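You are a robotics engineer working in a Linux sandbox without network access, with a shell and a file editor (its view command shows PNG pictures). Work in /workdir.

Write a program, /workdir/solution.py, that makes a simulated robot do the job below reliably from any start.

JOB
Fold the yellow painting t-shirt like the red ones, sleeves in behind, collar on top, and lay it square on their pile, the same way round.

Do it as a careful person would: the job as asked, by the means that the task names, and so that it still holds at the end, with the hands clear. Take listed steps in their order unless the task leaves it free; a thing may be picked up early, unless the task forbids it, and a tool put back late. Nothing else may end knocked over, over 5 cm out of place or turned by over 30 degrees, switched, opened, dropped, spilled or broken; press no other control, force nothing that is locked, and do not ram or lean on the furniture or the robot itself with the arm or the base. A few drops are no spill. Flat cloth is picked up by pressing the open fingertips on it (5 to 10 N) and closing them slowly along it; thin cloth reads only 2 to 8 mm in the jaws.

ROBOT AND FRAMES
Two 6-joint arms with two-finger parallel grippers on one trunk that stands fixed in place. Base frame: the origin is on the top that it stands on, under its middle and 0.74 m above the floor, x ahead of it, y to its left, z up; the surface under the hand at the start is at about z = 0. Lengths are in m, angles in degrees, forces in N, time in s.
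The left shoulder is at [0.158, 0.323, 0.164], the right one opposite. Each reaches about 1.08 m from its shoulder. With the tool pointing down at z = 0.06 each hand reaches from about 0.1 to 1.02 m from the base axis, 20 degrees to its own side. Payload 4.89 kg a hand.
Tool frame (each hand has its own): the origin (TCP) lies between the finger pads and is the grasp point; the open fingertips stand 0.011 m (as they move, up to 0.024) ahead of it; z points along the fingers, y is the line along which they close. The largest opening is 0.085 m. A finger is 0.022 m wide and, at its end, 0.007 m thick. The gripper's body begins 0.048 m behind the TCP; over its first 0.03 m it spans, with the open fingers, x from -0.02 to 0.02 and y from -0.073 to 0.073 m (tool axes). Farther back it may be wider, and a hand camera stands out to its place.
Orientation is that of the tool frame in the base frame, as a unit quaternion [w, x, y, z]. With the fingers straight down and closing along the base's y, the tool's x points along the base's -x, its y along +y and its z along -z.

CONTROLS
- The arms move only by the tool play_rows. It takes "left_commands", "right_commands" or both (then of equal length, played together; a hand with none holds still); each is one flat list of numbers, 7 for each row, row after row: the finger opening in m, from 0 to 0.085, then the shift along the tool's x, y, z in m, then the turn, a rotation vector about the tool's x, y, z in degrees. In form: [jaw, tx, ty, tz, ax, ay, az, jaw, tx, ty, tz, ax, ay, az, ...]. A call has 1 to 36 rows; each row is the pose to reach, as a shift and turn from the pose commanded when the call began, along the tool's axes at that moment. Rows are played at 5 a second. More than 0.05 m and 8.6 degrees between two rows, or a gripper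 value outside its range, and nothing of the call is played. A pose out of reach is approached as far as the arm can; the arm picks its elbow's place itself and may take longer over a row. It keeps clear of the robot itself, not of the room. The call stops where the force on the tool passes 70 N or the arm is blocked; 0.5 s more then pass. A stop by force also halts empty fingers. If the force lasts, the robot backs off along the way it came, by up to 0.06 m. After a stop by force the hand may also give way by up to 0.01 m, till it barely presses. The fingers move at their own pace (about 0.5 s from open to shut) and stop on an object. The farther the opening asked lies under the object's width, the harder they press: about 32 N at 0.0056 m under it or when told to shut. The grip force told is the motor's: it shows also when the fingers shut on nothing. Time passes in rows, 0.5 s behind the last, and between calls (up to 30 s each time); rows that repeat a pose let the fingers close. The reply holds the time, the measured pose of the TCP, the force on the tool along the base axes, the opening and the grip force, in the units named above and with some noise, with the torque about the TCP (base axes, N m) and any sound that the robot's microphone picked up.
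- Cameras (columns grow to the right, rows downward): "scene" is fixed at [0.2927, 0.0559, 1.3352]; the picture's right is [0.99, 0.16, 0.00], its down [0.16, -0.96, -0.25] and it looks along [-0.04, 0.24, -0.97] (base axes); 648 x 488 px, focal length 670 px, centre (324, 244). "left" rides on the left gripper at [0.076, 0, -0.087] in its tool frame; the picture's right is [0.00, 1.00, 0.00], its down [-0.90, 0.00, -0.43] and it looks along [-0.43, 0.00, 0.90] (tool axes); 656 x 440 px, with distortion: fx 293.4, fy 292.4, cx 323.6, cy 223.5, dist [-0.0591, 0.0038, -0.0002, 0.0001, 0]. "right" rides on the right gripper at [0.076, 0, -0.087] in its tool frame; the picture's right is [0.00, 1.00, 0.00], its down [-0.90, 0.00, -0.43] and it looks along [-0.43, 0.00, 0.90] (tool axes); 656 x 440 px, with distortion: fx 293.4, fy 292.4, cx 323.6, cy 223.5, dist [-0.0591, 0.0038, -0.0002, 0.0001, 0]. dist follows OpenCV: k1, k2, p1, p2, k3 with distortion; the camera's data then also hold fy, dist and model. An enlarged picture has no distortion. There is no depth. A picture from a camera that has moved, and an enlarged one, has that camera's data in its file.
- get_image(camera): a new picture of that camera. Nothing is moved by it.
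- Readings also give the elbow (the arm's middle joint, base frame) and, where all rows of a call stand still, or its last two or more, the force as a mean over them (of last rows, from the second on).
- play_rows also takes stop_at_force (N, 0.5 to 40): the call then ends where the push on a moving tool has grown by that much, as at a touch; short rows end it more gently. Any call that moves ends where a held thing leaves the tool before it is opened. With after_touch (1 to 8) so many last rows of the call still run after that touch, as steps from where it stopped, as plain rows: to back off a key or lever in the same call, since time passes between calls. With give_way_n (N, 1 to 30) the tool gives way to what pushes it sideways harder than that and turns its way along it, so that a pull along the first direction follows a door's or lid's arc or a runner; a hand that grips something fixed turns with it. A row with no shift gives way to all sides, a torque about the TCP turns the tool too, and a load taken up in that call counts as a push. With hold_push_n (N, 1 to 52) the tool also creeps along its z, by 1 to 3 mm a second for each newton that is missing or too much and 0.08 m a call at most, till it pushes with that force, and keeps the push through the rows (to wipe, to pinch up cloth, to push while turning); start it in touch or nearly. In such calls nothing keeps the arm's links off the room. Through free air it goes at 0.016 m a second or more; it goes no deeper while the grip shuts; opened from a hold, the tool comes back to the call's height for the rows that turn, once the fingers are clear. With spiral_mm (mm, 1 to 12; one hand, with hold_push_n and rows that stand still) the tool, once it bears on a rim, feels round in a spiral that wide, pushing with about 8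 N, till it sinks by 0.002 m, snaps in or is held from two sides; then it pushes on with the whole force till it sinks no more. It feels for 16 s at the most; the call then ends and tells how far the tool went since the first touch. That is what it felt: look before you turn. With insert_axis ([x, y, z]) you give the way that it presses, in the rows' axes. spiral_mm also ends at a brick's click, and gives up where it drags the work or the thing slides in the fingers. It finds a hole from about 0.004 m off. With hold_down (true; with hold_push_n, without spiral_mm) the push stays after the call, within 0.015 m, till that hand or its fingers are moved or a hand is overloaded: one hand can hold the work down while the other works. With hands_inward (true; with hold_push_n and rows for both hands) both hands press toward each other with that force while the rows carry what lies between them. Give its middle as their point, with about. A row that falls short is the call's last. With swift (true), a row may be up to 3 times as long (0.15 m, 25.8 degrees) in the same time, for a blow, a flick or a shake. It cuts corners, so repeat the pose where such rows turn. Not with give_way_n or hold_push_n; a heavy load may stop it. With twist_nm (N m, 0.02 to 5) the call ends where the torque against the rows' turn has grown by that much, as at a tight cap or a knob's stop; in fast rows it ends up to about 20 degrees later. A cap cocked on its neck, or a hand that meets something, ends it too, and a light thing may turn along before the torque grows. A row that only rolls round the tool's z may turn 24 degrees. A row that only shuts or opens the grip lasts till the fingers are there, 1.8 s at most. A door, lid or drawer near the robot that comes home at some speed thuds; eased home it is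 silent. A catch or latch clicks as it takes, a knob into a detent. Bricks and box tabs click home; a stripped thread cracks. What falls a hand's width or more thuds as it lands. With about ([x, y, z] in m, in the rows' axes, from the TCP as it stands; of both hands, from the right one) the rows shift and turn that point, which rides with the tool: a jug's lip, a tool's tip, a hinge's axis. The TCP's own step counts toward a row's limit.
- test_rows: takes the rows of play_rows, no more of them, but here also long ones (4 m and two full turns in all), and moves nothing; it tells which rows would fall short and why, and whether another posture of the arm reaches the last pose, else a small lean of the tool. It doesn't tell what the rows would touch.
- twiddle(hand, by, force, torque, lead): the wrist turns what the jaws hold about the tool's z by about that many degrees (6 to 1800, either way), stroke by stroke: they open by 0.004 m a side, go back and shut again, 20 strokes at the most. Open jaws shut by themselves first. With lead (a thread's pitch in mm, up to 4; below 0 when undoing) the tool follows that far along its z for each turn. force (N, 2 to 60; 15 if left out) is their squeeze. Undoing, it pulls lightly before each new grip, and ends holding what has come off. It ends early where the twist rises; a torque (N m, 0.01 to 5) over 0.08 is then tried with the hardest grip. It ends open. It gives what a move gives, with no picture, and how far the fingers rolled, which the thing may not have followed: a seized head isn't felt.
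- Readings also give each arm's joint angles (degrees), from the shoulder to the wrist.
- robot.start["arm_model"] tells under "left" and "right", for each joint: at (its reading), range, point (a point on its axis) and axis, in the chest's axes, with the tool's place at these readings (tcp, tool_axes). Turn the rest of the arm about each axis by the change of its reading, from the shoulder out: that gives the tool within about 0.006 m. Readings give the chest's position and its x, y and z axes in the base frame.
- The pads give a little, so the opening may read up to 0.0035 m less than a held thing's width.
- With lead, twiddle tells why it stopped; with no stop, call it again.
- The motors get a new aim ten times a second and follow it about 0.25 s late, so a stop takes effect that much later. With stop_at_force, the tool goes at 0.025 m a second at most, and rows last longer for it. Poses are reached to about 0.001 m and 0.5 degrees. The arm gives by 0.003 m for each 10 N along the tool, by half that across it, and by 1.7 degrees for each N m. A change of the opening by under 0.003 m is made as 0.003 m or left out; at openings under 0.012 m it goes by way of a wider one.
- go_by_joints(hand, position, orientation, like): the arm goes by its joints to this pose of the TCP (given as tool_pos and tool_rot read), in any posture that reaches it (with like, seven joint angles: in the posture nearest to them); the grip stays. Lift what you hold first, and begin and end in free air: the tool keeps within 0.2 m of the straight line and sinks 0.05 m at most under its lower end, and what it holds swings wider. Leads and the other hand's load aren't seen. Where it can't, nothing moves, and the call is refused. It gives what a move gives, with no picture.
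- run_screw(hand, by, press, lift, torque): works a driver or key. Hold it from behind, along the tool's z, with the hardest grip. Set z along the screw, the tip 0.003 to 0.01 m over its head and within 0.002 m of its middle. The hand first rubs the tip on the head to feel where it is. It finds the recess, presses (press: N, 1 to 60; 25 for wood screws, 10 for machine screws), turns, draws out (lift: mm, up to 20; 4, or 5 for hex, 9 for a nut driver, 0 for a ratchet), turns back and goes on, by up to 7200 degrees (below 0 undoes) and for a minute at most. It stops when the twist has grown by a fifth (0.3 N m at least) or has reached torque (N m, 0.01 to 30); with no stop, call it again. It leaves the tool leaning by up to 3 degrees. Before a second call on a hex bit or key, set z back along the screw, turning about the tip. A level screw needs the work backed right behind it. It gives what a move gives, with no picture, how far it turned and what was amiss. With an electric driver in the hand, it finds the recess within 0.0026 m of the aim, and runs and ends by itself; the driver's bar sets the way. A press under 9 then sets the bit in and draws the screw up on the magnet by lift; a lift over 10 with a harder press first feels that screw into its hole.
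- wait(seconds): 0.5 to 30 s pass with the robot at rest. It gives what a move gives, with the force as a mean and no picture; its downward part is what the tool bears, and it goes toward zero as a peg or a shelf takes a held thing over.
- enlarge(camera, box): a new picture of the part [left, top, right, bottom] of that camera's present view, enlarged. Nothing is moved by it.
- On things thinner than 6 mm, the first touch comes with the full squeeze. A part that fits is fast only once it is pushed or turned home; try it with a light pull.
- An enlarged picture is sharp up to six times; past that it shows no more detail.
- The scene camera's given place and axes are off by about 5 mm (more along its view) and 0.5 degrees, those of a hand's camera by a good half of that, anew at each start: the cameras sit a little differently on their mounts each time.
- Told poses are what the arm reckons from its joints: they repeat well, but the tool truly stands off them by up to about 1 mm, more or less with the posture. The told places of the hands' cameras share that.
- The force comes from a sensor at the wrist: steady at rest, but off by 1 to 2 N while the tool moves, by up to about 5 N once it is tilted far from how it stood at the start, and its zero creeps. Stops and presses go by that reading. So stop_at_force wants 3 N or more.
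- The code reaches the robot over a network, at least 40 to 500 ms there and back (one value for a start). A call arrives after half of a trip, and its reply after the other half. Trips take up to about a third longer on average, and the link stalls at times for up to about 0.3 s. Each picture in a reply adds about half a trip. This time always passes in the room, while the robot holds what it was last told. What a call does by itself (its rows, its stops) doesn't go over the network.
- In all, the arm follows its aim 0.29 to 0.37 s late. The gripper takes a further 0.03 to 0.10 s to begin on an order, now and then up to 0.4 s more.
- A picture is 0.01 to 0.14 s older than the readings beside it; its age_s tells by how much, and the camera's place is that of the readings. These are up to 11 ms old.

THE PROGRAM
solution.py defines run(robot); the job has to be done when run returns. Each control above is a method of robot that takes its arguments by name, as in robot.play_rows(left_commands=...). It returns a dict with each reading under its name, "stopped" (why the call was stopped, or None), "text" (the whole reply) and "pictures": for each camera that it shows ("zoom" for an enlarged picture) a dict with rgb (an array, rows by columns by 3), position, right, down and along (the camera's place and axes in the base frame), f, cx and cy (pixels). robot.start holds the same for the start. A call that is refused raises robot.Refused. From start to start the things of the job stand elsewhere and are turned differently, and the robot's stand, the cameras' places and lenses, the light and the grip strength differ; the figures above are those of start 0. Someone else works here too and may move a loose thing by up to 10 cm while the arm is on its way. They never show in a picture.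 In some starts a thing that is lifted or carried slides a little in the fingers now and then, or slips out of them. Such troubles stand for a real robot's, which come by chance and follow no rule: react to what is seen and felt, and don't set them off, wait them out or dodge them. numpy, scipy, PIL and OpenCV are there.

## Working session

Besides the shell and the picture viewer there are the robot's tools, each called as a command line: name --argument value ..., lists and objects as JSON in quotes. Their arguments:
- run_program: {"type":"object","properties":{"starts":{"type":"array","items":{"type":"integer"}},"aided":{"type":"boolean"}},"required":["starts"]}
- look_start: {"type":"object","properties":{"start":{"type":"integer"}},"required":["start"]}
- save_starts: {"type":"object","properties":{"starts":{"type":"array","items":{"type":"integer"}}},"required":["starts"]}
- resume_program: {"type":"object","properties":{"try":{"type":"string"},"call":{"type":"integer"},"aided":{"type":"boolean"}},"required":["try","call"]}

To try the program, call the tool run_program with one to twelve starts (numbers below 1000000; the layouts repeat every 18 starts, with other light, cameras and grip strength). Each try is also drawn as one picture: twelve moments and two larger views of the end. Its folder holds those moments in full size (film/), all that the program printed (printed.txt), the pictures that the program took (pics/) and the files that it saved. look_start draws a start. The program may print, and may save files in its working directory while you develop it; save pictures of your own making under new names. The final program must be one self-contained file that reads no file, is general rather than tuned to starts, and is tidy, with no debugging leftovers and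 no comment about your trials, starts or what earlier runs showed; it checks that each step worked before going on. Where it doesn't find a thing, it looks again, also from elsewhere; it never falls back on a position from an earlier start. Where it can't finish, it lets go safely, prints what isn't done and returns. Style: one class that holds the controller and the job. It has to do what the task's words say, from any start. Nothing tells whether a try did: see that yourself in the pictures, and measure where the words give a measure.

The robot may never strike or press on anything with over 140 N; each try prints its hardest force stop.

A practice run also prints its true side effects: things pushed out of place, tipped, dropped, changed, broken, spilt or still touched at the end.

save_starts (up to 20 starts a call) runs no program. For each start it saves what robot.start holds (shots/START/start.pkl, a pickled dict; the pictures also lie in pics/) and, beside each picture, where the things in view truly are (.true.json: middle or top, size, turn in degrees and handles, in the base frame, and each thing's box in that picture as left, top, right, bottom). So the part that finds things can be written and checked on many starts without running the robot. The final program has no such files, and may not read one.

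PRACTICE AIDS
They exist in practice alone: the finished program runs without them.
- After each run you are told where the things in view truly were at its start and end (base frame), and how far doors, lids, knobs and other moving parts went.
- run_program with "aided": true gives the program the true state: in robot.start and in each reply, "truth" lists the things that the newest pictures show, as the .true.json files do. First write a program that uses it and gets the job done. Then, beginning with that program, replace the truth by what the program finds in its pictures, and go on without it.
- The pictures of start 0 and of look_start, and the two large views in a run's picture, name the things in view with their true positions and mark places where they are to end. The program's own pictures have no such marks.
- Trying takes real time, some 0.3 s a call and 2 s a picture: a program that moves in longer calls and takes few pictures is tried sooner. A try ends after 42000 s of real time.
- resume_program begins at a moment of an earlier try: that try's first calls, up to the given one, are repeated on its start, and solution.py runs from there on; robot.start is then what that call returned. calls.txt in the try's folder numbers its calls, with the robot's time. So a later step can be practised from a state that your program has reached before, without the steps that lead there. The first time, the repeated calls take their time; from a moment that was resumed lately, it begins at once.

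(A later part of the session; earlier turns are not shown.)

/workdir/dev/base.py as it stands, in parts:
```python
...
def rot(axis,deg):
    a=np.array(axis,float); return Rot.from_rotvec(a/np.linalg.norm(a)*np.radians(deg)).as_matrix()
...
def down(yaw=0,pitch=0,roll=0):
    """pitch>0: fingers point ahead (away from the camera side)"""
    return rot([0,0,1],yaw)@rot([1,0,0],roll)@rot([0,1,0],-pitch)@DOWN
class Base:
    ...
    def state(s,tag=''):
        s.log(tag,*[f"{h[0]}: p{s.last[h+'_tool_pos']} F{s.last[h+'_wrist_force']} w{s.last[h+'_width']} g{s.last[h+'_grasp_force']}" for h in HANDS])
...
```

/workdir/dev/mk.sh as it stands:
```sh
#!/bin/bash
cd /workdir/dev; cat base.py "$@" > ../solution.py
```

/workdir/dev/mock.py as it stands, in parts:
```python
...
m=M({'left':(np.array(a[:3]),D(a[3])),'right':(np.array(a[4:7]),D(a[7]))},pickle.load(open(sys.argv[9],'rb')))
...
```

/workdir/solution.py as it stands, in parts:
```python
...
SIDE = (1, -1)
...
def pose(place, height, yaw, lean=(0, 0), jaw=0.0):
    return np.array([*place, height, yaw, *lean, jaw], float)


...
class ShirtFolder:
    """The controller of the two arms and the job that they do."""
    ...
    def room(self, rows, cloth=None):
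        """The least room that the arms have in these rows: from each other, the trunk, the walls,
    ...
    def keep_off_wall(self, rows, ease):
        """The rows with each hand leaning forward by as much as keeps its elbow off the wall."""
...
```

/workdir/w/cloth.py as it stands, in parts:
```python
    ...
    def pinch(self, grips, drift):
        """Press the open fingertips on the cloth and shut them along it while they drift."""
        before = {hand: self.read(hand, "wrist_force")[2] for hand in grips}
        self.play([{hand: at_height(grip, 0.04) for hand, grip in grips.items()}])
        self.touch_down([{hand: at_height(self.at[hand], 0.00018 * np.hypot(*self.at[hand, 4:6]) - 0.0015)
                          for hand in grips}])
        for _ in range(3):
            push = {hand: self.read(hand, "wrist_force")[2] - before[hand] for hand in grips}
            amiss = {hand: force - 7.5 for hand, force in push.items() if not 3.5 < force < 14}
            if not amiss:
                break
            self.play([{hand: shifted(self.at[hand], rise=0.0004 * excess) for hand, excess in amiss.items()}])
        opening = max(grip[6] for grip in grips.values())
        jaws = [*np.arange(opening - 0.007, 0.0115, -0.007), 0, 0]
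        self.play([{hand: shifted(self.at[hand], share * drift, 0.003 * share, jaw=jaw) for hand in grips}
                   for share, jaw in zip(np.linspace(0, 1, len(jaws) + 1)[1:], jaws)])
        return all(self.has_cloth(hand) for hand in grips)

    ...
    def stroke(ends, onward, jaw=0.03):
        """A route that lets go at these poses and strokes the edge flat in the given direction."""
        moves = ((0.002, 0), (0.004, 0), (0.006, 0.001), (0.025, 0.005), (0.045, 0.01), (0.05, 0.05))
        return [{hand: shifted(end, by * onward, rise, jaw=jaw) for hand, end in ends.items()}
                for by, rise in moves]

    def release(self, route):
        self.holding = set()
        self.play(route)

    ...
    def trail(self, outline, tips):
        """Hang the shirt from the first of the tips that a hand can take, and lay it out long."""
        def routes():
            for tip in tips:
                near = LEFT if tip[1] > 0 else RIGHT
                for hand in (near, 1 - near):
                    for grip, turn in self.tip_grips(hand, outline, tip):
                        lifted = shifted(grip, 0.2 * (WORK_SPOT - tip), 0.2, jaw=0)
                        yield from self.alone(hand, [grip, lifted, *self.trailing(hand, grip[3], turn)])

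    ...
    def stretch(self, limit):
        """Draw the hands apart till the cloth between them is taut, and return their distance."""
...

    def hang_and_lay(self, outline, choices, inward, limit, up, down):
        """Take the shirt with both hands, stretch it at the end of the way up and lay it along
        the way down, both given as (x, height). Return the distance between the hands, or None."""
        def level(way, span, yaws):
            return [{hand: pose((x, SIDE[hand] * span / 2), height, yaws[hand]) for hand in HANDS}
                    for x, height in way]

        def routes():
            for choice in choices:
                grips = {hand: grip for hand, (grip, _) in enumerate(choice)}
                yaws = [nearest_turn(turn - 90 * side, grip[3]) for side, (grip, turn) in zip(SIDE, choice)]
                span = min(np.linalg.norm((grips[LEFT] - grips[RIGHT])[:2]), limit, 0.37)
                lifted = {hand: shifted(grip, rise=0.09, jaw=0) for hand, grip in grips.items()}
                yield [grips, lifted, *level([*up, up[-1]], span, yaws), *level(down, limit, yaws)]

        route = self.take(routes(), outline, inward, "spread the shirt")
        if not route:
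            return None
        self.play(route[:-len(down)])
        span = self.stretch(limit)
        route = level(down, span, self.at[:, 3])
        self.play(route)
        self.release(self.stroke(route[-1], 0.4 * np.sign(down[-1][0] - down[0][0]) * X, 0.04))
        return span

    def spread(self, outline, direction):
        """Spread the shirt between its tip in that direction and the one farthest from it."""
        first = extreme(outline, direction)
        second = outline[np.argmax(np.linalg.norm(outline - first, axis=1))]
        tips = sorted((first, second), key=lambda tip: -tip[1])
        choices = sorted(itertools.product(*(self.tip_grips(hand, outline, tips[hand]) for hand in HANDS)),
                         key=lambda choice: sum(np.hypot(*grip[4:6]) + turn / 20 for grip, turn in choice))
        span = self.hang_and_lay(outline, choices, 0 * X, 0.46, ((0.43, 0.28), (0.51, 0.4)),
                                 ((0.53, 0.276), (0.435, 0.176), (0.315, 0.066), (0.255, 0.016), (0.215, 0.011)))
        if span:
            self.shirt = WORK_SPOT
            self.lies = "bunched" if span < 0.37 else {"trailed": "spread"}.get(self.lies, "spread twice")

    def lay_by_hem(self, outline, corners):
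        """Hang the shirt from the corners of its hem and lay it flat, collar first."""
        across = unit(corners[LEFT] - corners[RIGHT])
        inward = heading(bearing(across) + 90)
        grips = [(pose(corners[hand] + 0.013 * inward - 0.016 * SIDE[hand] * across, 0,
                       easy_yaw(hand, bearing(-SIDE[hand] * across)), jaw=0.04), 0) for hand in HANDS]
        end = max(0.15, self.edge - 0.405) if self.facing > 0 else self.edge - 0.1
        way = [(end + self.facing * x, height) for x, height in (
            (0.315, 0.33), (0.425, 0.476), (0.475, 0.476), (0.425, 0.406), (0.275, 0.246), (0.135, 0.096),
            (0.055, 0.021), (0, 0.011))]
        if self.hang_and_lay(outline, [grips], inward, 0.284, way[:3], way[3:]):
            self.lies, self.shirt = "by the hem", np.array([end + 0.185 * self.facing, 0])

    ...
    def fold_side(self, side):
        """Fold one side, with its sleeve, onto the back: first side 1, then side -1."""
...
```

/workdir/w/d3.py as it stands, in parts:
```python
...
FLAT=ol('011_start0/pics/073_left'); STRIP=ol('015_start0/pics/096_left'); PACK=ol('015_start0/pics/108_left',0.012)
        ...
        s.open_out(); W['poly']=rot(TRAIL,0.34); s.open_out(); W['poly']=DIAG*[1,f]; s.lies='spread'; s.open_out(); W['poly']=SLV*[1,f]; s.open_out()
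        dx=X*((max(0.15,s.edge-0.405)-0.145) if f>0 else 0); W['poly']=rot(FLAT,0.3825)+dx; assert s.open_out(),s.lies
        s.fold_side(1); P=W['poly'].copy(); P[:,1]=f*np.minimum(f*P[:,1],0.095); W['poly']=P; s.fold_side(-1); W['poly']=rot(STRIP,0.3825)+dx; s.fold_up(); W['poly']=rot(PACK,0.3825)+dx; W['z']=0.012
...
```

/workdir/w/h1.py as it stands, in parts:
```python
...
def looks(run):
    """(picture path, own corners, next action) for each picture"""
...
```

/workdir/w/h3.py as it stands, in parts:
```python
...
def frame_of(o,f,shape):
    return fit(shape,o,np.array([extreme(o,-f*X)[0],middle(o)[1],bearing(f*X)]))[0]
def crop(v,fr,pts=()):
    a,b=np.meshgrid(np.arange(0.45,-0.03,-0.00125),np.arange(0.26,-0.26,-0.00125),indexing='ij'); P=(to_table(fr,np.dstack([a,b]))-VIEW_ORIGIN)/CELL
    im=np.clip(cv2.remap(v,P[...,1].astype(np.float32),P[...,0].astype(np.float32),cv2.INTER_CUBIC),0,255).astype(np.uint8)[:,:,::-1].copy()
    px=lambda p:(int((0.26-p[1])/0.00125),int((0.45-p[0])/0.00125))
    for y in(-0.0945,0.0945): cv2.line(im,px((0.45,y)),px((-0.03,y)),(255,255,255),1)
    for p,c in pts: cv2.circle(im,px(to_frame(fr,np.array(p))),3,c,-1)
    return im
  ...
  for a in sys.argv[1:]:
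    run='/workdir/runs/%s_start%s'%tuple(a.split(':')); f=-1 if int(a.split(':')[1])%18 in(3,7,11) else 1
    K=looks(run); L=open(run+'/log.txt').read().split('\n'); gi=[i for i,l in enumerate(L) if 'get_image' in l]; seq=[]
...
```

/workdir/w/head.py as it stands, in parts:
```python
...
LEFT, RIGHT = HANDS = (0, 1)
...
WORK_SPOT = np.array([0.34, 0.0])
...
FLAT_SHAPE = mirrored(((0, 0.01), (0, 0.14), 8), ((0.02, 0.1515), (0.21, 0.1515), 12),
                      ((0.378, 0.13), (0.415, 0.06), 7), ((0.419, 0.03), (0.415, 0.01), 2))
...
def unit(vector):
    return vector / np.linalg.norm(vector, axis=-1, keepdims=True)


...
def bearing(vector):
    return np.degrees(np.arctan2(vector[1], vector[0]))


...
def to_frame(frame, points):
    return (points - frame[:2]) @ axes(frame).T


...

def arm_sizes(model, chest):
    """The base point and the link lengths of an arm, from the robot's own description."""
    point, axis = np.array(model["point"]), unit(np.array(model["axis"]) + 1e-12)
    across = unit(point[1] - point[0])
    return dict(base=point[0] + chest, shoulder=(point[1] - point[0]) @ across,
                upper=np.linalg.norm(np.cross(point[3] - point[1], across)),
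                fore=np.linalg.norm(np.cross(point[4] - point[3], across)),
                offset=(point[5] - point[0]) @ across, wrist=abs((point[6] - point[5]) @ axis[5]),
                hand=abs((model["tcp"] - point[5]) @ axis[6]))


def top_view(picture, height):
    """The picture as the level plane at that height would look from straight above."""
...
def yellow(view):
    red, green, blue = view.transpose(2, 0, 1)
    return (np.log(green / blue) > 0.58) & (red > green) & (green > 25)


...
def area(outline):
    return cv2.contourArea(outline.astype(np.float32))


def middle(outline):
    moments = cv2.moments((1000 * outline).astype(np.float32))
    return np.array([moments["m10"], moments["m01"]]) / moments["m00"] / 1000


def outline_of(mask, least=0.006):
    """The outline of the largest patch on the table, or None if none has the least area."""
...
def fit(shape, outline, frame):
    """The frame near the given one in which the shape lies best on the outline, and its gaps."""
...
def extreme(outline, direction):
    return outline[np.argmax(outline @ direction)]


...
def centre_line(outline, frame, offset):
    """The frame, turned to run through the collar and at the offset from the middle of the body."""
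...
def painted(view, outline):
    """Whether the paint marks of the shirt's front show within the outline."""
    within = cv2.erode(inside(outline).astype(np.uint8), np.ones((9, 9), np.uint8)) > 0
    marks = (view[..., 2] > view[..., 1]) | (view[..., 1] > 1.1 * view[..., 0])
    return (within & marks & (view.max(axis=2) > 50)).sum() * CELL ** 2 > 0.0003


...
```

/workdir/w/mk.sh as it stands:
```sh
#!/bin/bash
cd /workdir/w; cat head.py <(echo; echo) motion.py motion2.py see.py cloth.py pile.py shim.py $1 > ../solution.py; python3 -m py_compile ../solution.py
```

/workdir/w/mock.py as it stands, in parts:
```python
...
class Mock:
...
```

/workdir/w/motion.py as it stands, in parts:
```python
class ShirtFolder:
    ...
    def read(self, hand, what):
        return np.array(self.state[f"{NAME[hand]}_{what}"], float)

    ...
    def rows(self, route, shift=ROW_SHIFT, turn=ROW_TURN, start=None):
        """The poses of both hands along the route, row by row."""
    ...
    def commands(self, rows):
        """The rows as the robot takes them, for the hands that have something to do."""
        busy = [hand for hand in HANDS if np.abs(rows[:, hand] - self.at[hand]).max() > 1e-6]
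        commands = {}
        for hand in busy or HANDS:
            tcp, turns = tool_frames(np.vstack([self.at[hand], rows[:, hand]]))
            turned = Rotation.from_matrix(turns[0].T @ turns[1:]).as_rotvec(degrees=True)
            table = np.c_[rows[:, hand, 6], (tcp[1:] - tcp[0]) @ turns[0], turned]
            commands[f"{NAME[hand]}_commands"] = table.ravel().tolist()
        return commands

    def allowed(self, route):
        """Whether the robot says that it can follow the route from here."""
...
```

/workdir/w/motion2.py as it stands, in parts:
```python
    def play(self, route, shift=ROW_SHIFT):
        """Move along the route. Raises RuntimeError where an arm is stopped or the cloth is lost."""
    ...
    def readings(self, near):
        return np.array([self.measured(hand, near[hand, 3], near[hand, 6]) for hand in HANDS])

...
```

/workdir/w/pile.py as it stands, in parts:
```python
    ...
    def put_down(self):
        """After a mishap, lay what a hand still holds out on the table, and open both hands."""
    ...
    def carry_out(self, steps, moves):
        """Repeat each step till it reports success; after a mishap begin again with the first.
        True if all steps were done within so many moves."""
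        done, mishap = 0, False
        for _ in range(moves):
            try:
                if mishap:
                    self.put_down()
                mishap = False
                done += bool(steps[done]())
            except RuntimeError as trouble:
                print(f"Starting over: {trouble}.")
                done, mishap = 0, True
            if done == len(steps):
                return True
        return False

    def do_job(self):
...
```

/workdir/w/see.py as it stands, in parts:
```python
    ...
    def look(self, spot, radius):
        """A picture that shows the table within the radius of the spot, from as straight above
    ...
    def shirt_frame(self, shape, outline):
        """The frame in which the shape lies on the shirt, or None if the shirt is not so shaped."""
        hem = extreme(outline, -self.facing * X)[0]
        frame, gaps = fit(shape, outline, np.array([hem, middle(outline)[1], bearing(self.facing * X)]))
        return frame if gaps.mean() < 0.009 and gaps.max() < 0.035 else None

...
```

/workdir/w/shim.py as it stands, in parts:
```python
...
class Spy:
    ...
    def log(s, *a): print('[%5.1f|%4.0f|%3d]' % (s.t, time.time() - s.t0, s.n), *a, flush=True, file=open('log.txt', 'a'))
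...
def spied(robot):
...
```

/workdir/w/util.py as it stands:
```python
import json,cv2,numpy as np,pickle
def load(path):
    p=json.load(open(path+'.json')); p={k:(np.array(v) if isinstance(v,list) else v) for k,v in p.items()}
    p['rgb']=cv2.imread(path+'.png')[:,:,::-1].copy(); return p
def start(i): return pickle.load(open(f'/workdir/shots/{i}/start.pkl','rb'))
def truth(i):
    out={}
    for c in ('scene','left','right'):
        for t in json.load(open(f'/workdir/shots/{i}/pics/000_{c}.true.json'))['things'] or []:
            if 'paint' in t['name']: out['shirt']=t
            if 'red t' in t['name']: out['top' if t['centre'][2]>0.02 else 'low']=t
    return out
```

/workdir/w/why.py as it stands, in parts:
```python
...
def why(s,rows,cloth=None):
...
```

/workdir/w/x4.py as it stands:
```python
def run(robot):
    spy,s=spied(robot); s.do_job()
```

View /tmp/m.png

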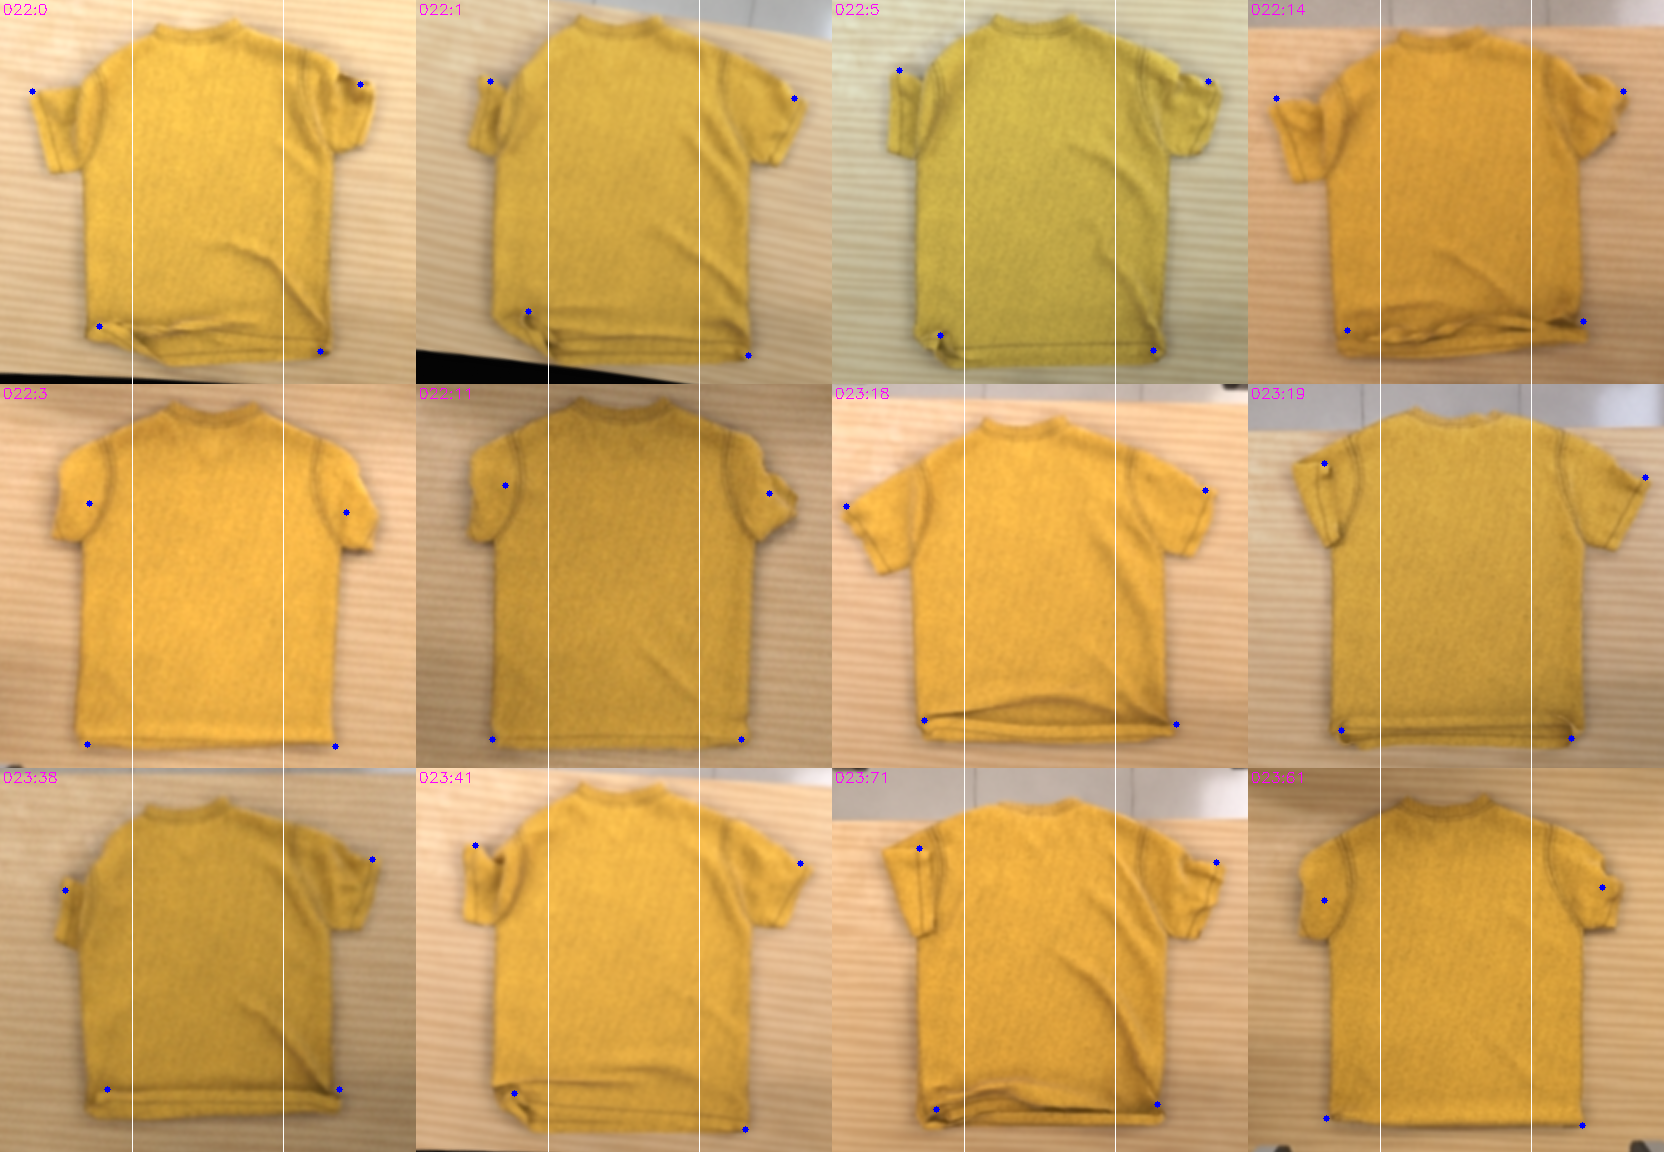

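```bash
cd /workdir/w && grep -n -B6 -A2 -E "force on the tool|passed|70 N" ../runs/023_start61/log.txt | cut -c1-230 | head -40; cat p1.py; python3 p1.py 023 | cut -c1-170 | head -70
```

```text
223-[335.9|3907|177] rows 24 l[0.39  0.02  0.103] F[0.1, -0.8, 0.3] w0.04 r[ 0.215 -0.195  0.104] F[-0.2, 0.1, 0.4] w0.04  
224-[335.9|3908|178] get_image left
225-[335.9|3908|178] << still_there True
226-[337.2|3908|179] rows 1 l[0.39  0.02  0.064] F[0.1, -0.6, -0.6] w0.04 r[ 0.216 -0.195  0.064] F[-0.1, -0.1, 0.7] w0.04  
227-[339.7|3934|180] rows 4 l[0.39  0.02  0.025] F[-0.7, 0.3, 7.5] w0.04 r[ 0.216 -0.195  0.023] F[0.2, -0.3, 0.6] w0.04  
228-[340.7|3956|181] rows 1 r[ 0.216 -0.195  0.022] F[-1.4, -2.3, 9.4] w0.04  
229:[342.9|4006|182] rows 6 l[0.39  0.019 0.027] F[-0.2, -0.8, 2.8] w0.0095 r[ 0.216 -0.195  0.024] F[-0.8, -1.1, 4.2] w0.0095 stopped in row 4 (right hand): the force on the tool passed its limit at 93 N (the readings are from af
230:[342.9|4006|182] !! pinch an arm did not get where it should (stopped in row 4 (right hand): the force on the tool passed its limit at 93 N (the readings are from after the stop); the commanded pose is now the measured one)
231:[342.9|4006|182] !! spread an arm did not get where it should (stopped in row 4 (right hand): the force on the tool passed its limit at 93 N (the readings are from after the stop); the commanded pose is now the measured one)
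232:[342.9|4006|182] !! open_out an arm did not get where it should (stopped in row 4 (right hand): the force on the tool passed its limit at 93 N (the readings are from after the stop); the commanded pose is now the measured one)
233-[342.9|4006|182] >> put_down spread
234-[345.1|4043|183] rows 6 l[0.39  0.019 0.076] F[0.5, -0.7, -0.5] w0.0455 r[ 0.216 -0.195  0.074] F[0.4, 0.6, 0.0] w0.0448  
--
278-[421.1|4998|220] rows 17 l[0.203 0.191 0.104] F[0.0, -0.7, 0.2] w0.0403 r[ 0.355 -0.016  0.104] F[0.2, 0.1, 0.4] w0.0403  
279-[421.1|4999|221] get_image left
280-[421.1|4999|221] << still_there True
281-[422.5|4999|222] rows 1 l[0.203 0.19  0.064] F[0.1, -0.9, 0.1] w0.0403 r[ 0.355 -0.015  0.064] F[0.2, -0.1, 0.0] w0.0403  
282-[425.0|5031|223] rows 4 l[0.203 0.19  0.023] F[0.1, -1.2, -0.1] w0.0403 r[ 0.355 -0.015  0.024] F[-0.6, -0.9, 6.4] w0.0403  
283-[426.0|5049|224] rows 1 l[0.203 0.19  0.022] F[-1.2, 1.1, 9.7] w0.0409  
284:[428.7|5105|225] rows 6 l[0.203 0.19  0.025] F[0.9, -1.6, 1.4] w0.0049 r[ 0.356 -0.015  0.027] F[0.5, 0.3, 2.0] w0.0036 stopped in row 5 (left hand): the force on the tool passed its limit at 107 N (the readings are from after
285:[428.7|5105|225] !! pinch an arm did not get where it should (stopped in row 5 (left hand): the force on the tool passed its limit at 107 N (the readings are from after the stop); the commanded pose is now the measured one)
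286:[428.7|5105|225] !! spread an arm did not get where it should (stopped in row 5 (left hand): the force on the tool passed its limit at 107 N (the readings are from after the stop); the commanded pose is now the measured one)
287:[428.7|5105|225] !! open_out an arm did not get where it should (stopped in row 5 (left hand): the force on the tool passed its limit at 107 N (the readings are from after the stop); the commanded pose is now the measured one)
288-[428.7|5105|225] >> return_pile spread
289-[431.6|5176|227] rows 19 l[0.307 0.297 0.184] F[0.1, -1.4, -0.3] w0.0 r[ 0.387 -0.205  0.185] F[0.4, 0.2, -0.3] w0.0029 stopped in row 10 (left hand): the held thing left the tool; the commanded pose is now the measured one 
import re,glob,sys,collections,numpy as np
rx=re.compile(r'([lr])\[([-0-9. ]+)\] F\[([-0-9., ]+)\] w([0-9.]+)'); T=collections.defaultdict(list)
for f in sorted(sum((glob.glob('/workdir/runs/%s_*/log.txt'%r) for r in sys.argv[1:]),[])):
    L=open(f).read().split('\n')
    for i,l in enumerate(L):
        if '<< pinch' in l or '!! pinch' in l:
            j=max(k for k in range(i) if 'still_there' in L[k]); act=next(x for x in L[j::-1] if '>>' in x).split('>> ')[1].split()[0]
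            R=[{m[0]:(float(m[1].split()[2]),float(m[2].split(',')[2]),float(m[3])) for m in rx.findall(x)} for x in L[j+1:i]]
            for h in R[-1]:
                s=[r[h] for r in R if h in r]; T[act].append((s[1][0],s[1][1],len(s)-3,s[-2][0],s[-2][1],*s[-1],'True' in l))
for k,v in T.items():
    v=np.array(v,float); low=(v[:,2]>0)&(v[:,1]<4); print(k,len(v),'ok',int(v[:,-1].sum()),'lowered',low.sum(),'raised',((v[:,2]>0)&~low).sum(),'touch z',np.percentile(v[:,0],[0,10,50,90,100]),'F',np.percentile(v[:,1],[0,10,50,90,100]).round(1),'endF',np.percentile(v[:,6],[0,10,50,90,100]).round(1),'w',np.percentile(v[:,7],[0,10,50,90,100]).round(4))
    print('   lowered:',' '.join('%.3f/%.0f>%.3f/%.0f>%.3f/%.0f/w%.0f'%(*r[[0,1,3,4,5,6]],1000*r[7]) for r in v[low][:14]))
trail 23 ok 23 lowered 1 raised 1 touch z [0.022 0.025 0.026 0.027 0.027] F [ 0.9  5.4  7.7  9.6 10.7] endF [ 1.4  3.   5.8  7.9 15.9] w [0.0024 0.0028 0.0043 0.0065 0.00
   lowered: 0.022/1>0.022/7>0.024/4/w4
spread 88 ok 84 lowered 14 raised 1 touch z [0.023 0.024 0.025 0.027 0.03 ] F [-0.1  2.3  6.6 10.1 12.3] endF [-1.   2.8  4.3  7.7 11.6] w [0.0027 0.0035 0.0046 0.0072 0.
   lowered: 0.025/2>0.024/7>0.026/4/w3 0.025/1>0.025/5>0.027/2/w4 0.025/2>0.025/12>0.026/4/w5 0.023/1>0.022/10>0.024/4/w4 0.025/2>0.025/12>0.027/9/w5 0.024/3>0.024/8>0.02
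lay_by_hem 22 ok 22 lowered 0 raised 0 touch z [0.024 0.024 0.025 0.025 0.027] F [3.9 4.2 6.2 7.5 8.7] endF [0.8 2.3 3.4 6.1 8.4] w [0.0034 0.0035 0.0041 0.0058 0.0065]
   lowered: 
fold_side 20 ok 20 lowered 0 raised 2 touch z [0.024  0.024  0.0255 0.026  0.028 ] F [ 4.   4.5  7.5 10.1 11. ] endF [ 2.2  3.1  5.9  7.7 10.3] w [0.0019 0.0029 0.0035 0.
   lowered: 
```

```bash
cd /workdir/w && cat > g2.py <<'EOF'
from h1 import *
ims=[]
for run in sorted(glob.glob('/workdir/runs/02[23]_*')):
    st=int(run.split('start')[1]); f=-1 if st%18 in(3,7,11) else 1
    L=open(run+'/log.txt').read().split('\n'); gi=[i for i,l in enumerate(L) if 'get_image' in l]; K=looks(run)
    for k,i in enumerate(gi):
        act=next((l for l in L[i::-1] if '>>' in l),'')
        if 'open_out by the hem' not in act or not K[k][2]: continue
        v=top_view(load(K[k][0]),0.006); o=outline_of(yellow(v))
        fr,g=fit(FLAT_SHAPE,o,np.array([extreme(o,-f*X)[0],middle(o)[1],bearing(f*X)]))
        op=re.findall(r'open ([0-9.]+)',''.join(L[:i+2]))[-1]
        print(run[14:],K[k][0][-8:],'mean %.4f max %.3f at %s area %.4f open %s painted %d'%(g.mean(),g.max(),FLAT_SHAPE[g.argmax()].round(2),area(o),op,painted(v,o)),K[k][2][:22])
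EOF
python3 g2.py
```

```text
022_start0 079_left mean 0.0033 max 0.025 at [0.   0.14] area 0.1314 open 0.91 painted 0 << shirt_frame [0.092 
022_start0 161_left mean 0.0056 max 0.014 at [ 0.38 -0.13] area 0.1278 open 0.89 painted 0 << shirt_frame [ 0.118
022_start0 246_left mean 0.0127 max 0.046 at [0.42 0.03] area 0.1176 open 0.83 painted 0 << shirt_frame None
022_start1 084_left mean 0.0058 max 0.027 at [0.   0.14] area 0.1342 open 0.9 painted 0 << shirt_frame [0.082 
022_start1 170_left mean 0.0055 max 0.013 at [0.42 0.03] area 0.1328 open 0.89 painted 0 << shirt_frame [0.117 
022_start1 258_left mean 0.0063 max 0.024 at [ 0.38 -0.13] area 0.1259 open 0.85 painted 0 << shirt_frame [ 0.105
022_start11 083_left mean 0.0079 max 0.017 at [0.39 0.11] area 0.1406 open 0.93 painted 0 << shirt_frame [   0.6
022_start14 079_left mean 0.0063 max 0.023 at [ 0.   -0.14] area 0.1296 open 0.87 painted 0 << shirt_frame [ 0.095
022_start14 155_left mean 0.0054 max 0.012 at [ 0.42 -0.03] area 0.1315 open 0.89 painted 0 << shirt_frame [ 0.106
022_start14 209_left mean 0.0077 max 0.018 at [0.42 0.03] area 0.1315 open 0.89 painted 1 >> trail by the hem
022_start3 079_left mean 0.0053 max 0.016 at [0.02 0.15] area 0.1375 open 0.92 painted 0 << shirt_frame [   0.6
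022_start5 090_left mean 0.0046 max 0.012 at [0.   0.14] area 0.1356 open 0.91 painted 0 << shirt_frame [0.097 
022_start5 214_left mean 0.0071 max 0.020 at [0.   0.12] area 0.1226 open 0.83 painted 1 >> trail by the hem
023_start18 083_left mean 0.0070 max 0.017 at [ 0.42 -0.06] area 0.1319 open 0.9 painted 0 << shirt_frame [0.13  
023_start18 193_left mean 0.0202 max 0.067 at [0.42 0.06] area 0.1044 open 0.71 painted 0 << shirt_frame None
023_start18 266_left mean 0.0076 max 0.021 at [ 0.   -0.14] area 0.1238 open 0.85 painted 0 << shirt_frame [0.128 
023_start19 086_left mean 0.0041 max 0.012 at [ 0.38 -0.13] area 0.1366 open 0.95 painted 0 << shirt_frame [ 0.121
023_start19 176_left mean 0.0074 max 0.018 at [0.38 0.13] area 0.1230 open 0.85 painted 0 << shirt_frame [0.118 
023_start38 090_left mean 0.0093 max 0.023 at [0.42 0.03] area 0.1223 open 0.82 painted 0 << shirt_frame None
023_start38 169_left mean 0.0101 max 0.024 at [ 0.38 -0.13] area 0.1219 open 0.82 painted 0 << shirt_frame None
023_start41 081_left mean 0.0055 max 0.014 at [0.07 0.15] area 0.1380 open 0.94 painted 0 << shirt_frame [ 0.125
023_start61 081_left mean 0.0050 max 0.012 at [0.42 0.03] area 0.1312 open 0.91 painted 0 << shirt_frame [   0.6
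023_start71 091_left mean 0.0040 max 0.016 at [0.42 0.03] area 0.1301 open 0.88 painted 0 << shirt_frame [ 0.129
023_start71 236_left mean 0.0155 max 0.046 at [0.   0.14] area 0.1089 open 0.73 painted 1 >> trail by the hem
```

```bash
cd /workdir/w && cat why.py && cat > g3.py <<'EOF'
from mock import *; from why import *
G=runpy.run_path('/workdir/solution.py'); globals().update({k:v for k,v in G.items() if k[0]!='_'})
for i in (0,1):
    s=ShirtFolder(Mock(i,[])); print(i,s.edge,s.walls)
    for x in (0.15,0.13,0.12,0.11,0.10,0.09,0.08):
        r=np.array([[pose((x,SIDE[h]*0.142),0.015,-90*SIDE[h]) for h in HANDS]]); r=s.keep_off_wall(r,0)
        r2=np.array([[pose((x,SIDE[h]*0.07),0.0,-90*SIDE[h]) for h in HANDS]]); r2=s.keep_off_wall(r2,0)
        print(x,r[0,:,4],round(s.room(r),3),why(s,r),'|',r2[0,:,4],round(s.room(r2),3),why(s,r2))
EOF
python3 g3.py
```

```text
import numpy as np
def why(s,rows,cloth=None):
    arms=[s.links(h,rows[:,h]) for h in (0,1)]; P={}
    def gap(a,b): return (np.linalg.norm(a[:,:,None,:3]-b[:,None,:,:3],axis=3)-a[:,:,None,3]-b[:,None,:,3]).min(axis=(1,2))
    mv=[np.concatenate([a['arm'],a['wrist'],a['hand']],axis=1) for a in arms]; P['arms']=gap(*mv)-0.005
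    for h,a in enumerate(arms):
        x,y,z,r=mv[h].T; n='LR'[h]
        P[n+'reach']=np.where(a['reaches'],1,-1.); P[n+'rear']=np.where(a['rear']>s.walls[0],1,-1.); P[n+'post']=(np.hypot(x,y)-r-0.05).min(0); P[n+'front']=(s.walls[1]-x-r).min(0); P[n+'table']=(z-r+0.02).min(0)
        P[n+'wrist-root']=gap(a['wrist'],a['root'][:,3:])-0.044; P[n+'hand-root']=gap(a['hand'],a['root'])-0.04; P[n+'root-other']=gap(mv[1-h],a['root'])-0.035
        if cloth is not None: P[n+'cloth']=gap(np.concatenate([a['root'],a['arm'],a['wrist']],axis=1),cloth)
    return [(k,round(v.min(),3),'%d/%d'%(v.argmin(),len(v)),rows[v.argmin(),:,:6].round(2).tolist()) for k,v in P.items() if v.min()<0]
def whyroute(s,route):
    first=np.array([route[0].get(h,s.at[h]) for h in (0,1)]); return why(s,s.rows(route,0.07,20,s.keep_off_wall(first[None],0)[0]))
0 0.5720000000000001 (np.float64(-0.22199999999999998), inf)
0.15 [0. 0.] 0.039 [] | [0. 0.] 0.024 []
0.13 [0. 0.] 0.039 [] | [0. 0.] 0.024 []
0.12 [0. 0.] 0.038 [] | [0. 0.] 0.024 []
0.11 [0. 0.] 0.037 [] | [0. 0.] 0.024 []
0.1 [0. 0.] 0.035 [] | [0. 0.] 0.024 []
0.09 [0. 0.] 0.034 [] | [0. 0.] 0.019 []
0.08 [0. 0.] 0.033 [] | [0. 0.] 0.011 []
1 0.52 (np.float64(-0.274), inf)
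0.15 [0. 0.] 0.039 [] | [0. 0.] 0.024 []
0.13 [0. 0.] 0.039 [] | [0. 0.] 0.024 []
0.12 [0. 0.] 0.038 [] | [0. 0.] 0.024 []
0.11 [0. 0.] 0.037 [] | [0. 0.] 0.024 []
0.1 [0. 0.] 0.035 [] | [0. 0.] 0.024 []
0.09 [0. 0.] 0.034 [] | [0. 0.] 0.019 []
0.08 [0. 0.] 0.033 [] | [0. 0.] 0.011 []
```

```bash
cd /workdir/w && python3 - <<'EOF'
import re
def sub(f,a,b):
    s=open(f).read(); assert s.count(a)==1,(f,a,s.count(a)); open(f,'w').write(s.replace(a,b))
# continuous rotation vectors
sub('motion.py','''            turned = Rotation.from_matrix(turns[0].T @ turns[1:]).as_rotvec(degrees=True)
            table = np.c_[rows[:, hand, 6], (tcp[1:] - tcp[0]) @ turns[0], turned]
''','''            table = np.c_[rows[:, hand, 6], (tcp[1:] - tcp[0]) @ turns[0], running_turns(turns[0].T @ turns[1:])]
''')
sub('head.py','''def arm_sizes(''','''def running_turns(turns):
    """Rotation vectors for a series of turns, which run on past half a turn without a jump."""
    vectors = Rotation.from_matrix(turns).as_rotvec(degrees=True)
    for last, vector in zip(vectors, vectors[1:]):
        if np.linalg.norm(vector - last) > 180:
            vector -= 360 * unit(vector)
    return vectors


def arm_sizes(''')
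sub('see.py','gaps.mean() < 0.009 and','gaps.mean() < 0.011 and')
sub('cloth.py','''        for _ in range(3):
            push = {hand: self.read(hand, "wrist_force")[2] - before[hand] for hand in grips}
            amiss = {hand: force - 7.5 for hand, force in push.items() if not 3.5 < force < 14}
''','''        least = 3.5 if self.misses else -np.inf      # fingers astride a narrow tip bear on nothing
        for _ in range(3):
            push = {hand: self.read(hand, "wrist_force")[2] - before[hand] for hand in grips}
            amiss = {hand: force - 7.5 for hand, force in push.items() if not least < force < 14}
''')
sub('d3.py','W[\'poly\']=rot(FLAT,0.3825)+dx;','dx=dx+X*float(os.environ.get("DX",0)); W[\'poly\']=rot(FLAT,0.3825)+dx; out.append("hem %.3f"%W["poly"][:,0].min());')
EOF
./mk.sh x4.py; for d in 0 -0.01 -0.02 -0.03; do echo DX $d; for i in 0 1; do DX=$d python3 d3.py $i | sed -E 's/.*(hem 0)/\1/' | cut -c1-200 & done; wait; done
```

```text
DX 0
hem 0.126 | L-178/18 R181/0 | R181/17 L-178/0 | L-87/0 R92/0 | L-87/0 R92/0
hem 0.109 | L-179/4 R180/0 | R181/1 L-178/0 | L-87/0 R92/0 | L-87/0 R92/0
DX -0.01
hem 0.099 | L-179/6 R180/0 | R181/4 L-178/0 | L-87/0 R92/0 | L-87/0 R92/0
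hem 0.116 | L-178/20 R181/0 | R181/20 L-178/0 | L-87/0 R92/0 | L-87/0 R92/0
DX -0.02
hem 0.089 | L-178/6 R181/0 | R181/6 L-178/0 | L-87/0 R92/0 | L-85/0 R94/0
hem 0.106 | L-178/22 R181/0 | R181/20 L-178/0 | L-87/0 R92/3 | L-87/0 R92/0
DX -0.03
hem 0.079 | L-178/9 R181/0 | R180/9 L-179/0 | L-88/8 R91/8 | L-86/0 R93/0
hem 0.096 | L-179/25 R180/0 | R181/23 L-178/12 | L-87/0 R92/5 | L-87/0 R92/0
```

```bash
cd /workdir/w && python3 - <<'EOF'
def sub(f,a,b):
    s=open(f).read(); assert s.count(a)==1,(f,a,s.count(a)); open(f,'w').write(s.replace(a,b))
sub('cloth.py','''    def hang_and_lay(self, outline, choices, inward, limit, up, down):
        """Take the shirt with both hands, stretch it at the end of the way up and lay it along
        the way down, both given as (x, height). Return the distance between the hands, or None."""
''','''    def hang_and_lay(self, outline, choices, inward, limit, up, down, onward):
        """Take the shirt with both hands, stretch it at the end of the way up and lay it along
        the way down, both given as (x, height). Return the distance between the hands, or None."""
''')
sub('cloth.py','''        def routes():
            for choice in choices:
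                grips = {hand: grip for hand, (grip, _) in enumerate(choice)}
''','''        def laying(span, yaws):
            route = level(down, span, yaws)
            return [*route, *self.stroke(route[-1], onward, 0.04)]

        def routes():
            for choice in choices:
                grips = {hand: grip for hand, (grip, _) in enumerate(choice)}
''')
sub('cloth.py','span, yaws), *level(down, limit, yaws)]','span, yaws), *laying(limit, yaws)]')
sub('cloth.py','''        self.play(route[:-len(down)])
        span = self.stretch(limit)
        route = level(down, span, self.at[:, 3])
        self.play(route)
        self.release(self.stroke(route[-1], 0.4 * np.sign(down[-1][0] - down[0][0]) * X, 0.04))
''','''        self.play(route[:len(up) + 2])
        span = self.stretch(limit)
        route = laying(span, self.at[:, 3])
        self.play(route[:len(down)])
        self.release(route[len(down):])
''')
sub('cloth.py','(0.255, 0.016), (0.215, 0.011)))','(0.255, 0.016), (0.215, 0.011)),\n                                 -0.4 * X)')
sub('cloth.py','''        end = max(0.15, self.edge - 0.405) if self.facing > 0 else self.edge - 0.1
''','''        end, onward = (max(0.15, self.edge - 0.405), -X) if self.facing > 0 else (self.edge - 0.1, 0.4 * X)
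''')
sub('cloth.py','way[:3], way[3:]):','way[:3], way[3:], onward):')
sub('pile.py','''        for _ in range(moves):
            try:
                if mishap:
                    self.put_down()
                mishap = False
                done += bool(steps[done]())
            except RuntimeError as trouble:
                print(f"Starting over: {trouble}.")
                done, mishap = 0, True
            if done == len(steps):
                return True
        return False
''','''        for move in range(moves + 2):
            try:
                if mishap:
                    self.put_down()
                mishap = False
                if done == len(steps) or move >= moves:
                    break
                done += bool(steps[done]())
            except RuntimeError as trouble:
                print(f"Starting over: {trouble}.")
                done, mishap = 0, True
        return done == len(steps)
''')
EOF
cat > x5.py <<'EOF'
class Stop(Exception): pass
def run(robot):
    spy,s=spied(robot)
    def stop(): raise Stop
    s.put_down=stop
    try: s.do_job()
    except Stop: print('stopped at first mishap')
EOF
./mk.sh x5.py
cat > g4.py <<'EOF'
# planned side folds on real pictures
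from h1 import *
from h3 import crop,frame_of
from mock import Mock
ims=[]
for a in sys.argv[1:]:
    run='/workdir/runs/%s_start%s'%tuple(a.split(':')); st=int(a.split(':')[1]); f=-1 if st%18 in(3,7,11) else 1
    K=looks(run); L=open(run+'/log.txt').read().split('\n'); gi=[i for i,l in enumerate(L) if 'get_image' in l]
    P=[K[k][0] for k,i in enumerate(gi) if '>> fold_side' in next((l for l in L[i::-1] if '>>' in l),'') and 'shirt_frame' in K[k][2]][:2]
    s=ShirtFolder(Mock(st%18,[])); s.facing=f
    for p,side in zip(P,(1,-1)):
        v=top_view(load(p),0.006); o=outline_of(yellow(v)); s.find_shirt=lambda *a:(v,o); got=[]
        s.fold=lambda o,ch,inw,pur:got.append(next(iter(ch))); s.fold_side(side)
        if side==1: fr=centre_line(o,frame_of(o,f,FLAT_SHAPE),0)
        pts=[(q[:2],c) for g,e,_ in got[0].values() for q,c in((g,(0,0,255)),(e,(255,0,0)),((g+e)/2,(0,255,0)))]
        print(a,side,[to_frame(fr,q).round(3).tolist() for q,c in pts])
        ims.append(crop(v,fr,pts)); cv2.putText(ims[-1],a,(2,14),0,0.5,(255,0,255),1)
while len(ims)%4: ims.append(0*ims[0])
cv2.imwrite('/tmp/m.png',np.vstack([np.hstack(ims[i:i+4]) for i in range(0,len(ims),4)]))
EOF
python3 g4.py 023:18 023:41 023:71 023:61 022:3 022:11; (seq 0 17 | xargs -P2 -n1 python3 d3.py | cut -c1-250 | grep -c -v ERROR)
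```

```text
023:18 1 [[0.026, 0.148], [0.026, 0.043], [0.026, 0.095], [0.301, 0.222], [0.302, -0.023], [0.302, 0.1]]
023:18 -1 [[0.014, -0.149], [0.013, -0.049], [0.013, -0.099], [0.282, -0.223], [0.282, 0.018], [0.282, -0.102]]
023:41 1 [[0.024, 0.149], [0.024, 0.043], [0.024, 0.096], [0.308, 0.187], [0.308, 0.011], [0.308, 0.099]]
023:41 -1 [[0.022, -0.143], [0.024, -0.038], [0.023, -0.091], [0.31, -0.226], [0.313, 0.03], [0.311, -0.098]]
023:71 1 [[0.025, 0.154], [0.025, 0.037], [0.025, 0.096], [0.336, 0.181], [0.336, 0.018], [0.336, 0.1]]
023:71 -1 [[0.02, -0.134], [0.021, -0.05], [0.021, -0.092], [0.304, -0.224], [0.306, 0.029], [0.305, -0.097]]
023:61 1 [[0.303, 0.182], [0.303, 0.017], [0.303, 0.1], [0.024, 0.159], [0.024, 0.032], [0.024, 0.096]]
023:61 -1 [[0.28, -0.203], [0.277, 0.003], [0.279, -0.1], [0.018, -0.138], [0.017, -0.062], [0.018, -0.1]]
022:3 1 [[0.305, 0.185], [0.305, 0.014], [0.305, 0.1], [0.022, 0.157], [0.022, 0.034], [0.022, 0.095]]
022:3 -1 [[0.281, -0.195], [0.281, 0.004], [0.281, -0.096], [0.02, -0.145], [0.02, -0.037], [0.02, -0.091]]
022:11 1 [[0.313, 0.184], [0.313, 0.015], [0.313, 0.099], [0.026, 0.158], [0.026, 0.033], [0.026, 0.096]]
022:11 -1 [[0.297, -0.205], [0.292, 0.018], [0.295, -0.093], [0.024, -0.142], [0.022, -0.046], [0.023, -0.094]]
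18
```

View /tmp/m.png

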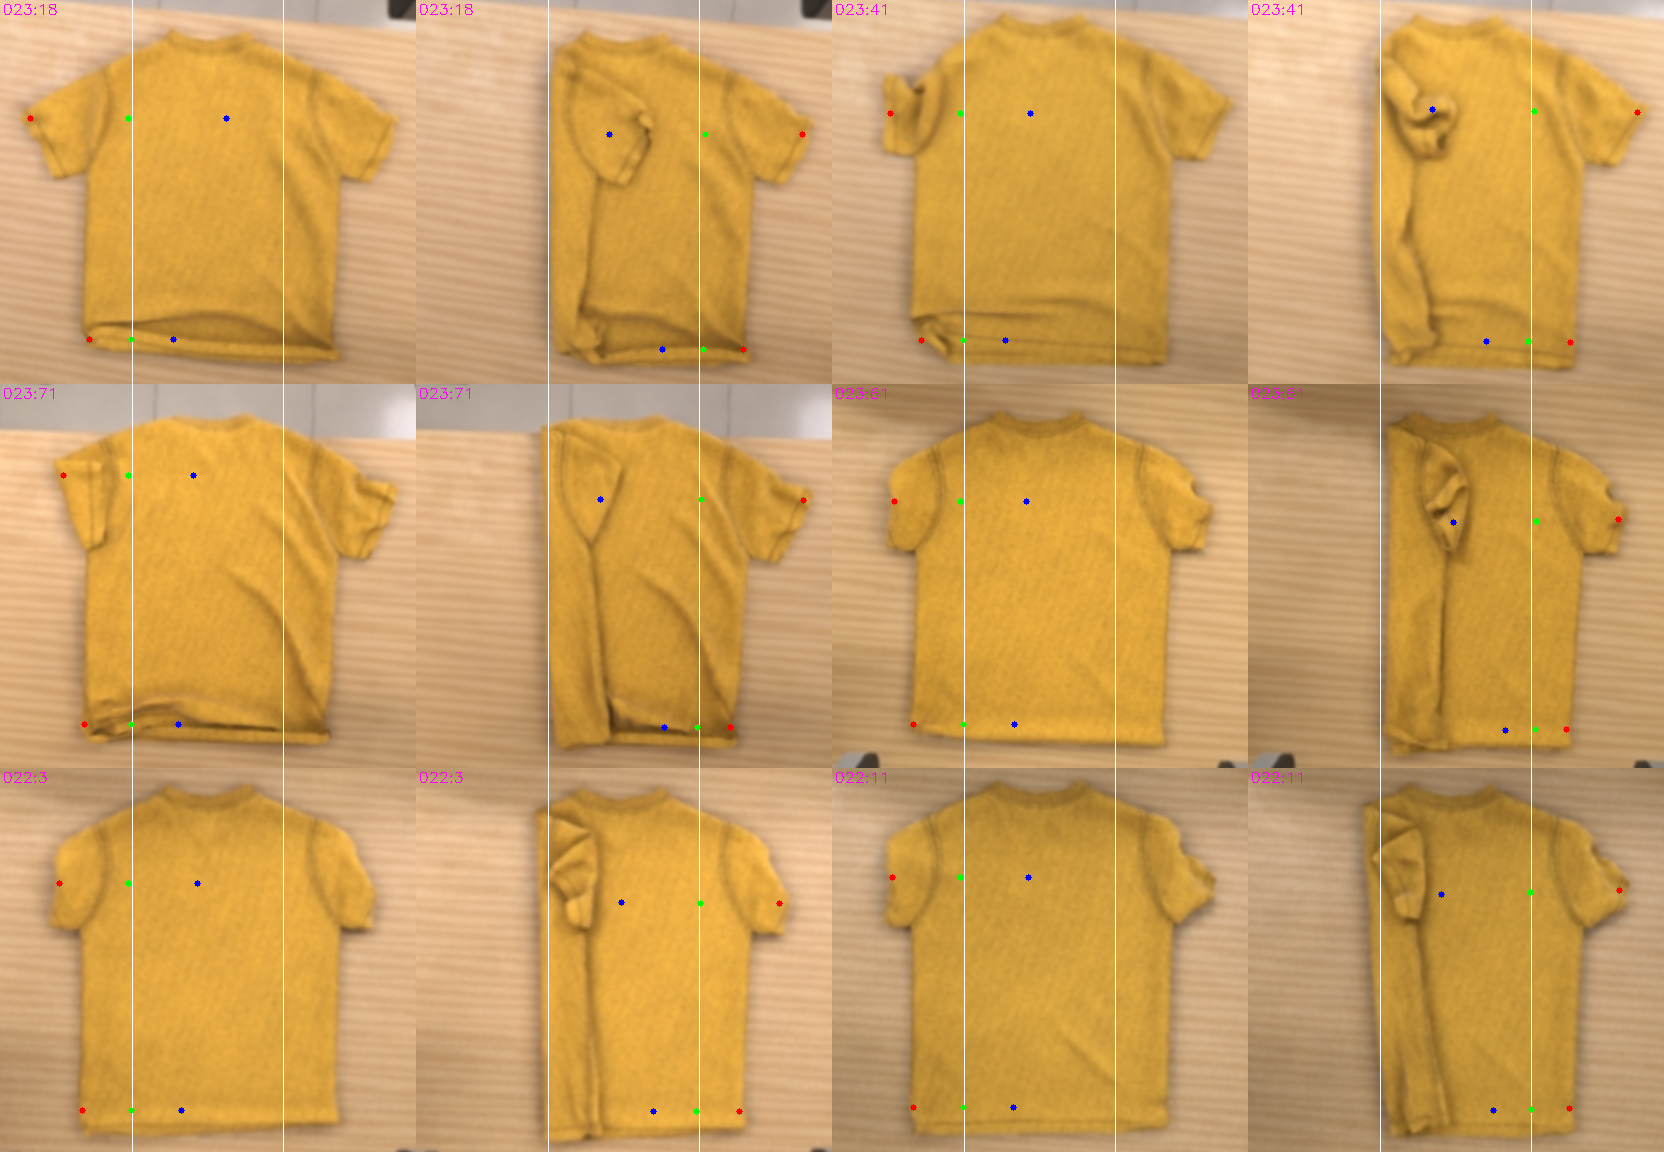

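```bash
cd /workdir/w && cat > x6.py <<'EOF'
def run(robot):
    spy,s=spied(robot)
    s.look(WORK_SPOT,0.245)
    print('at',s.at)
    for yaw in (-179,-185,-200):
        route=[{LEFT:pose((0.3,0.2),0.15,yaw,(5,0),0.04)}]
        print(yaw,s.allowed(route),s.room(s.rows(route)))
    s.play([{LEFT:pose((0.3,0.2),0.15,-200,(10,5),0.04)}]); print(s.readings(s.at),s.state['left_joint angles'])
    s.play([{LEFT:pose((0.4,0.2),0.2,40,(-10,5),0.04)}]); print(s.readings(s.at),s.state['left_joint angles'])
EOF
./mk.sh x6.py
```

```text
(no output)
```

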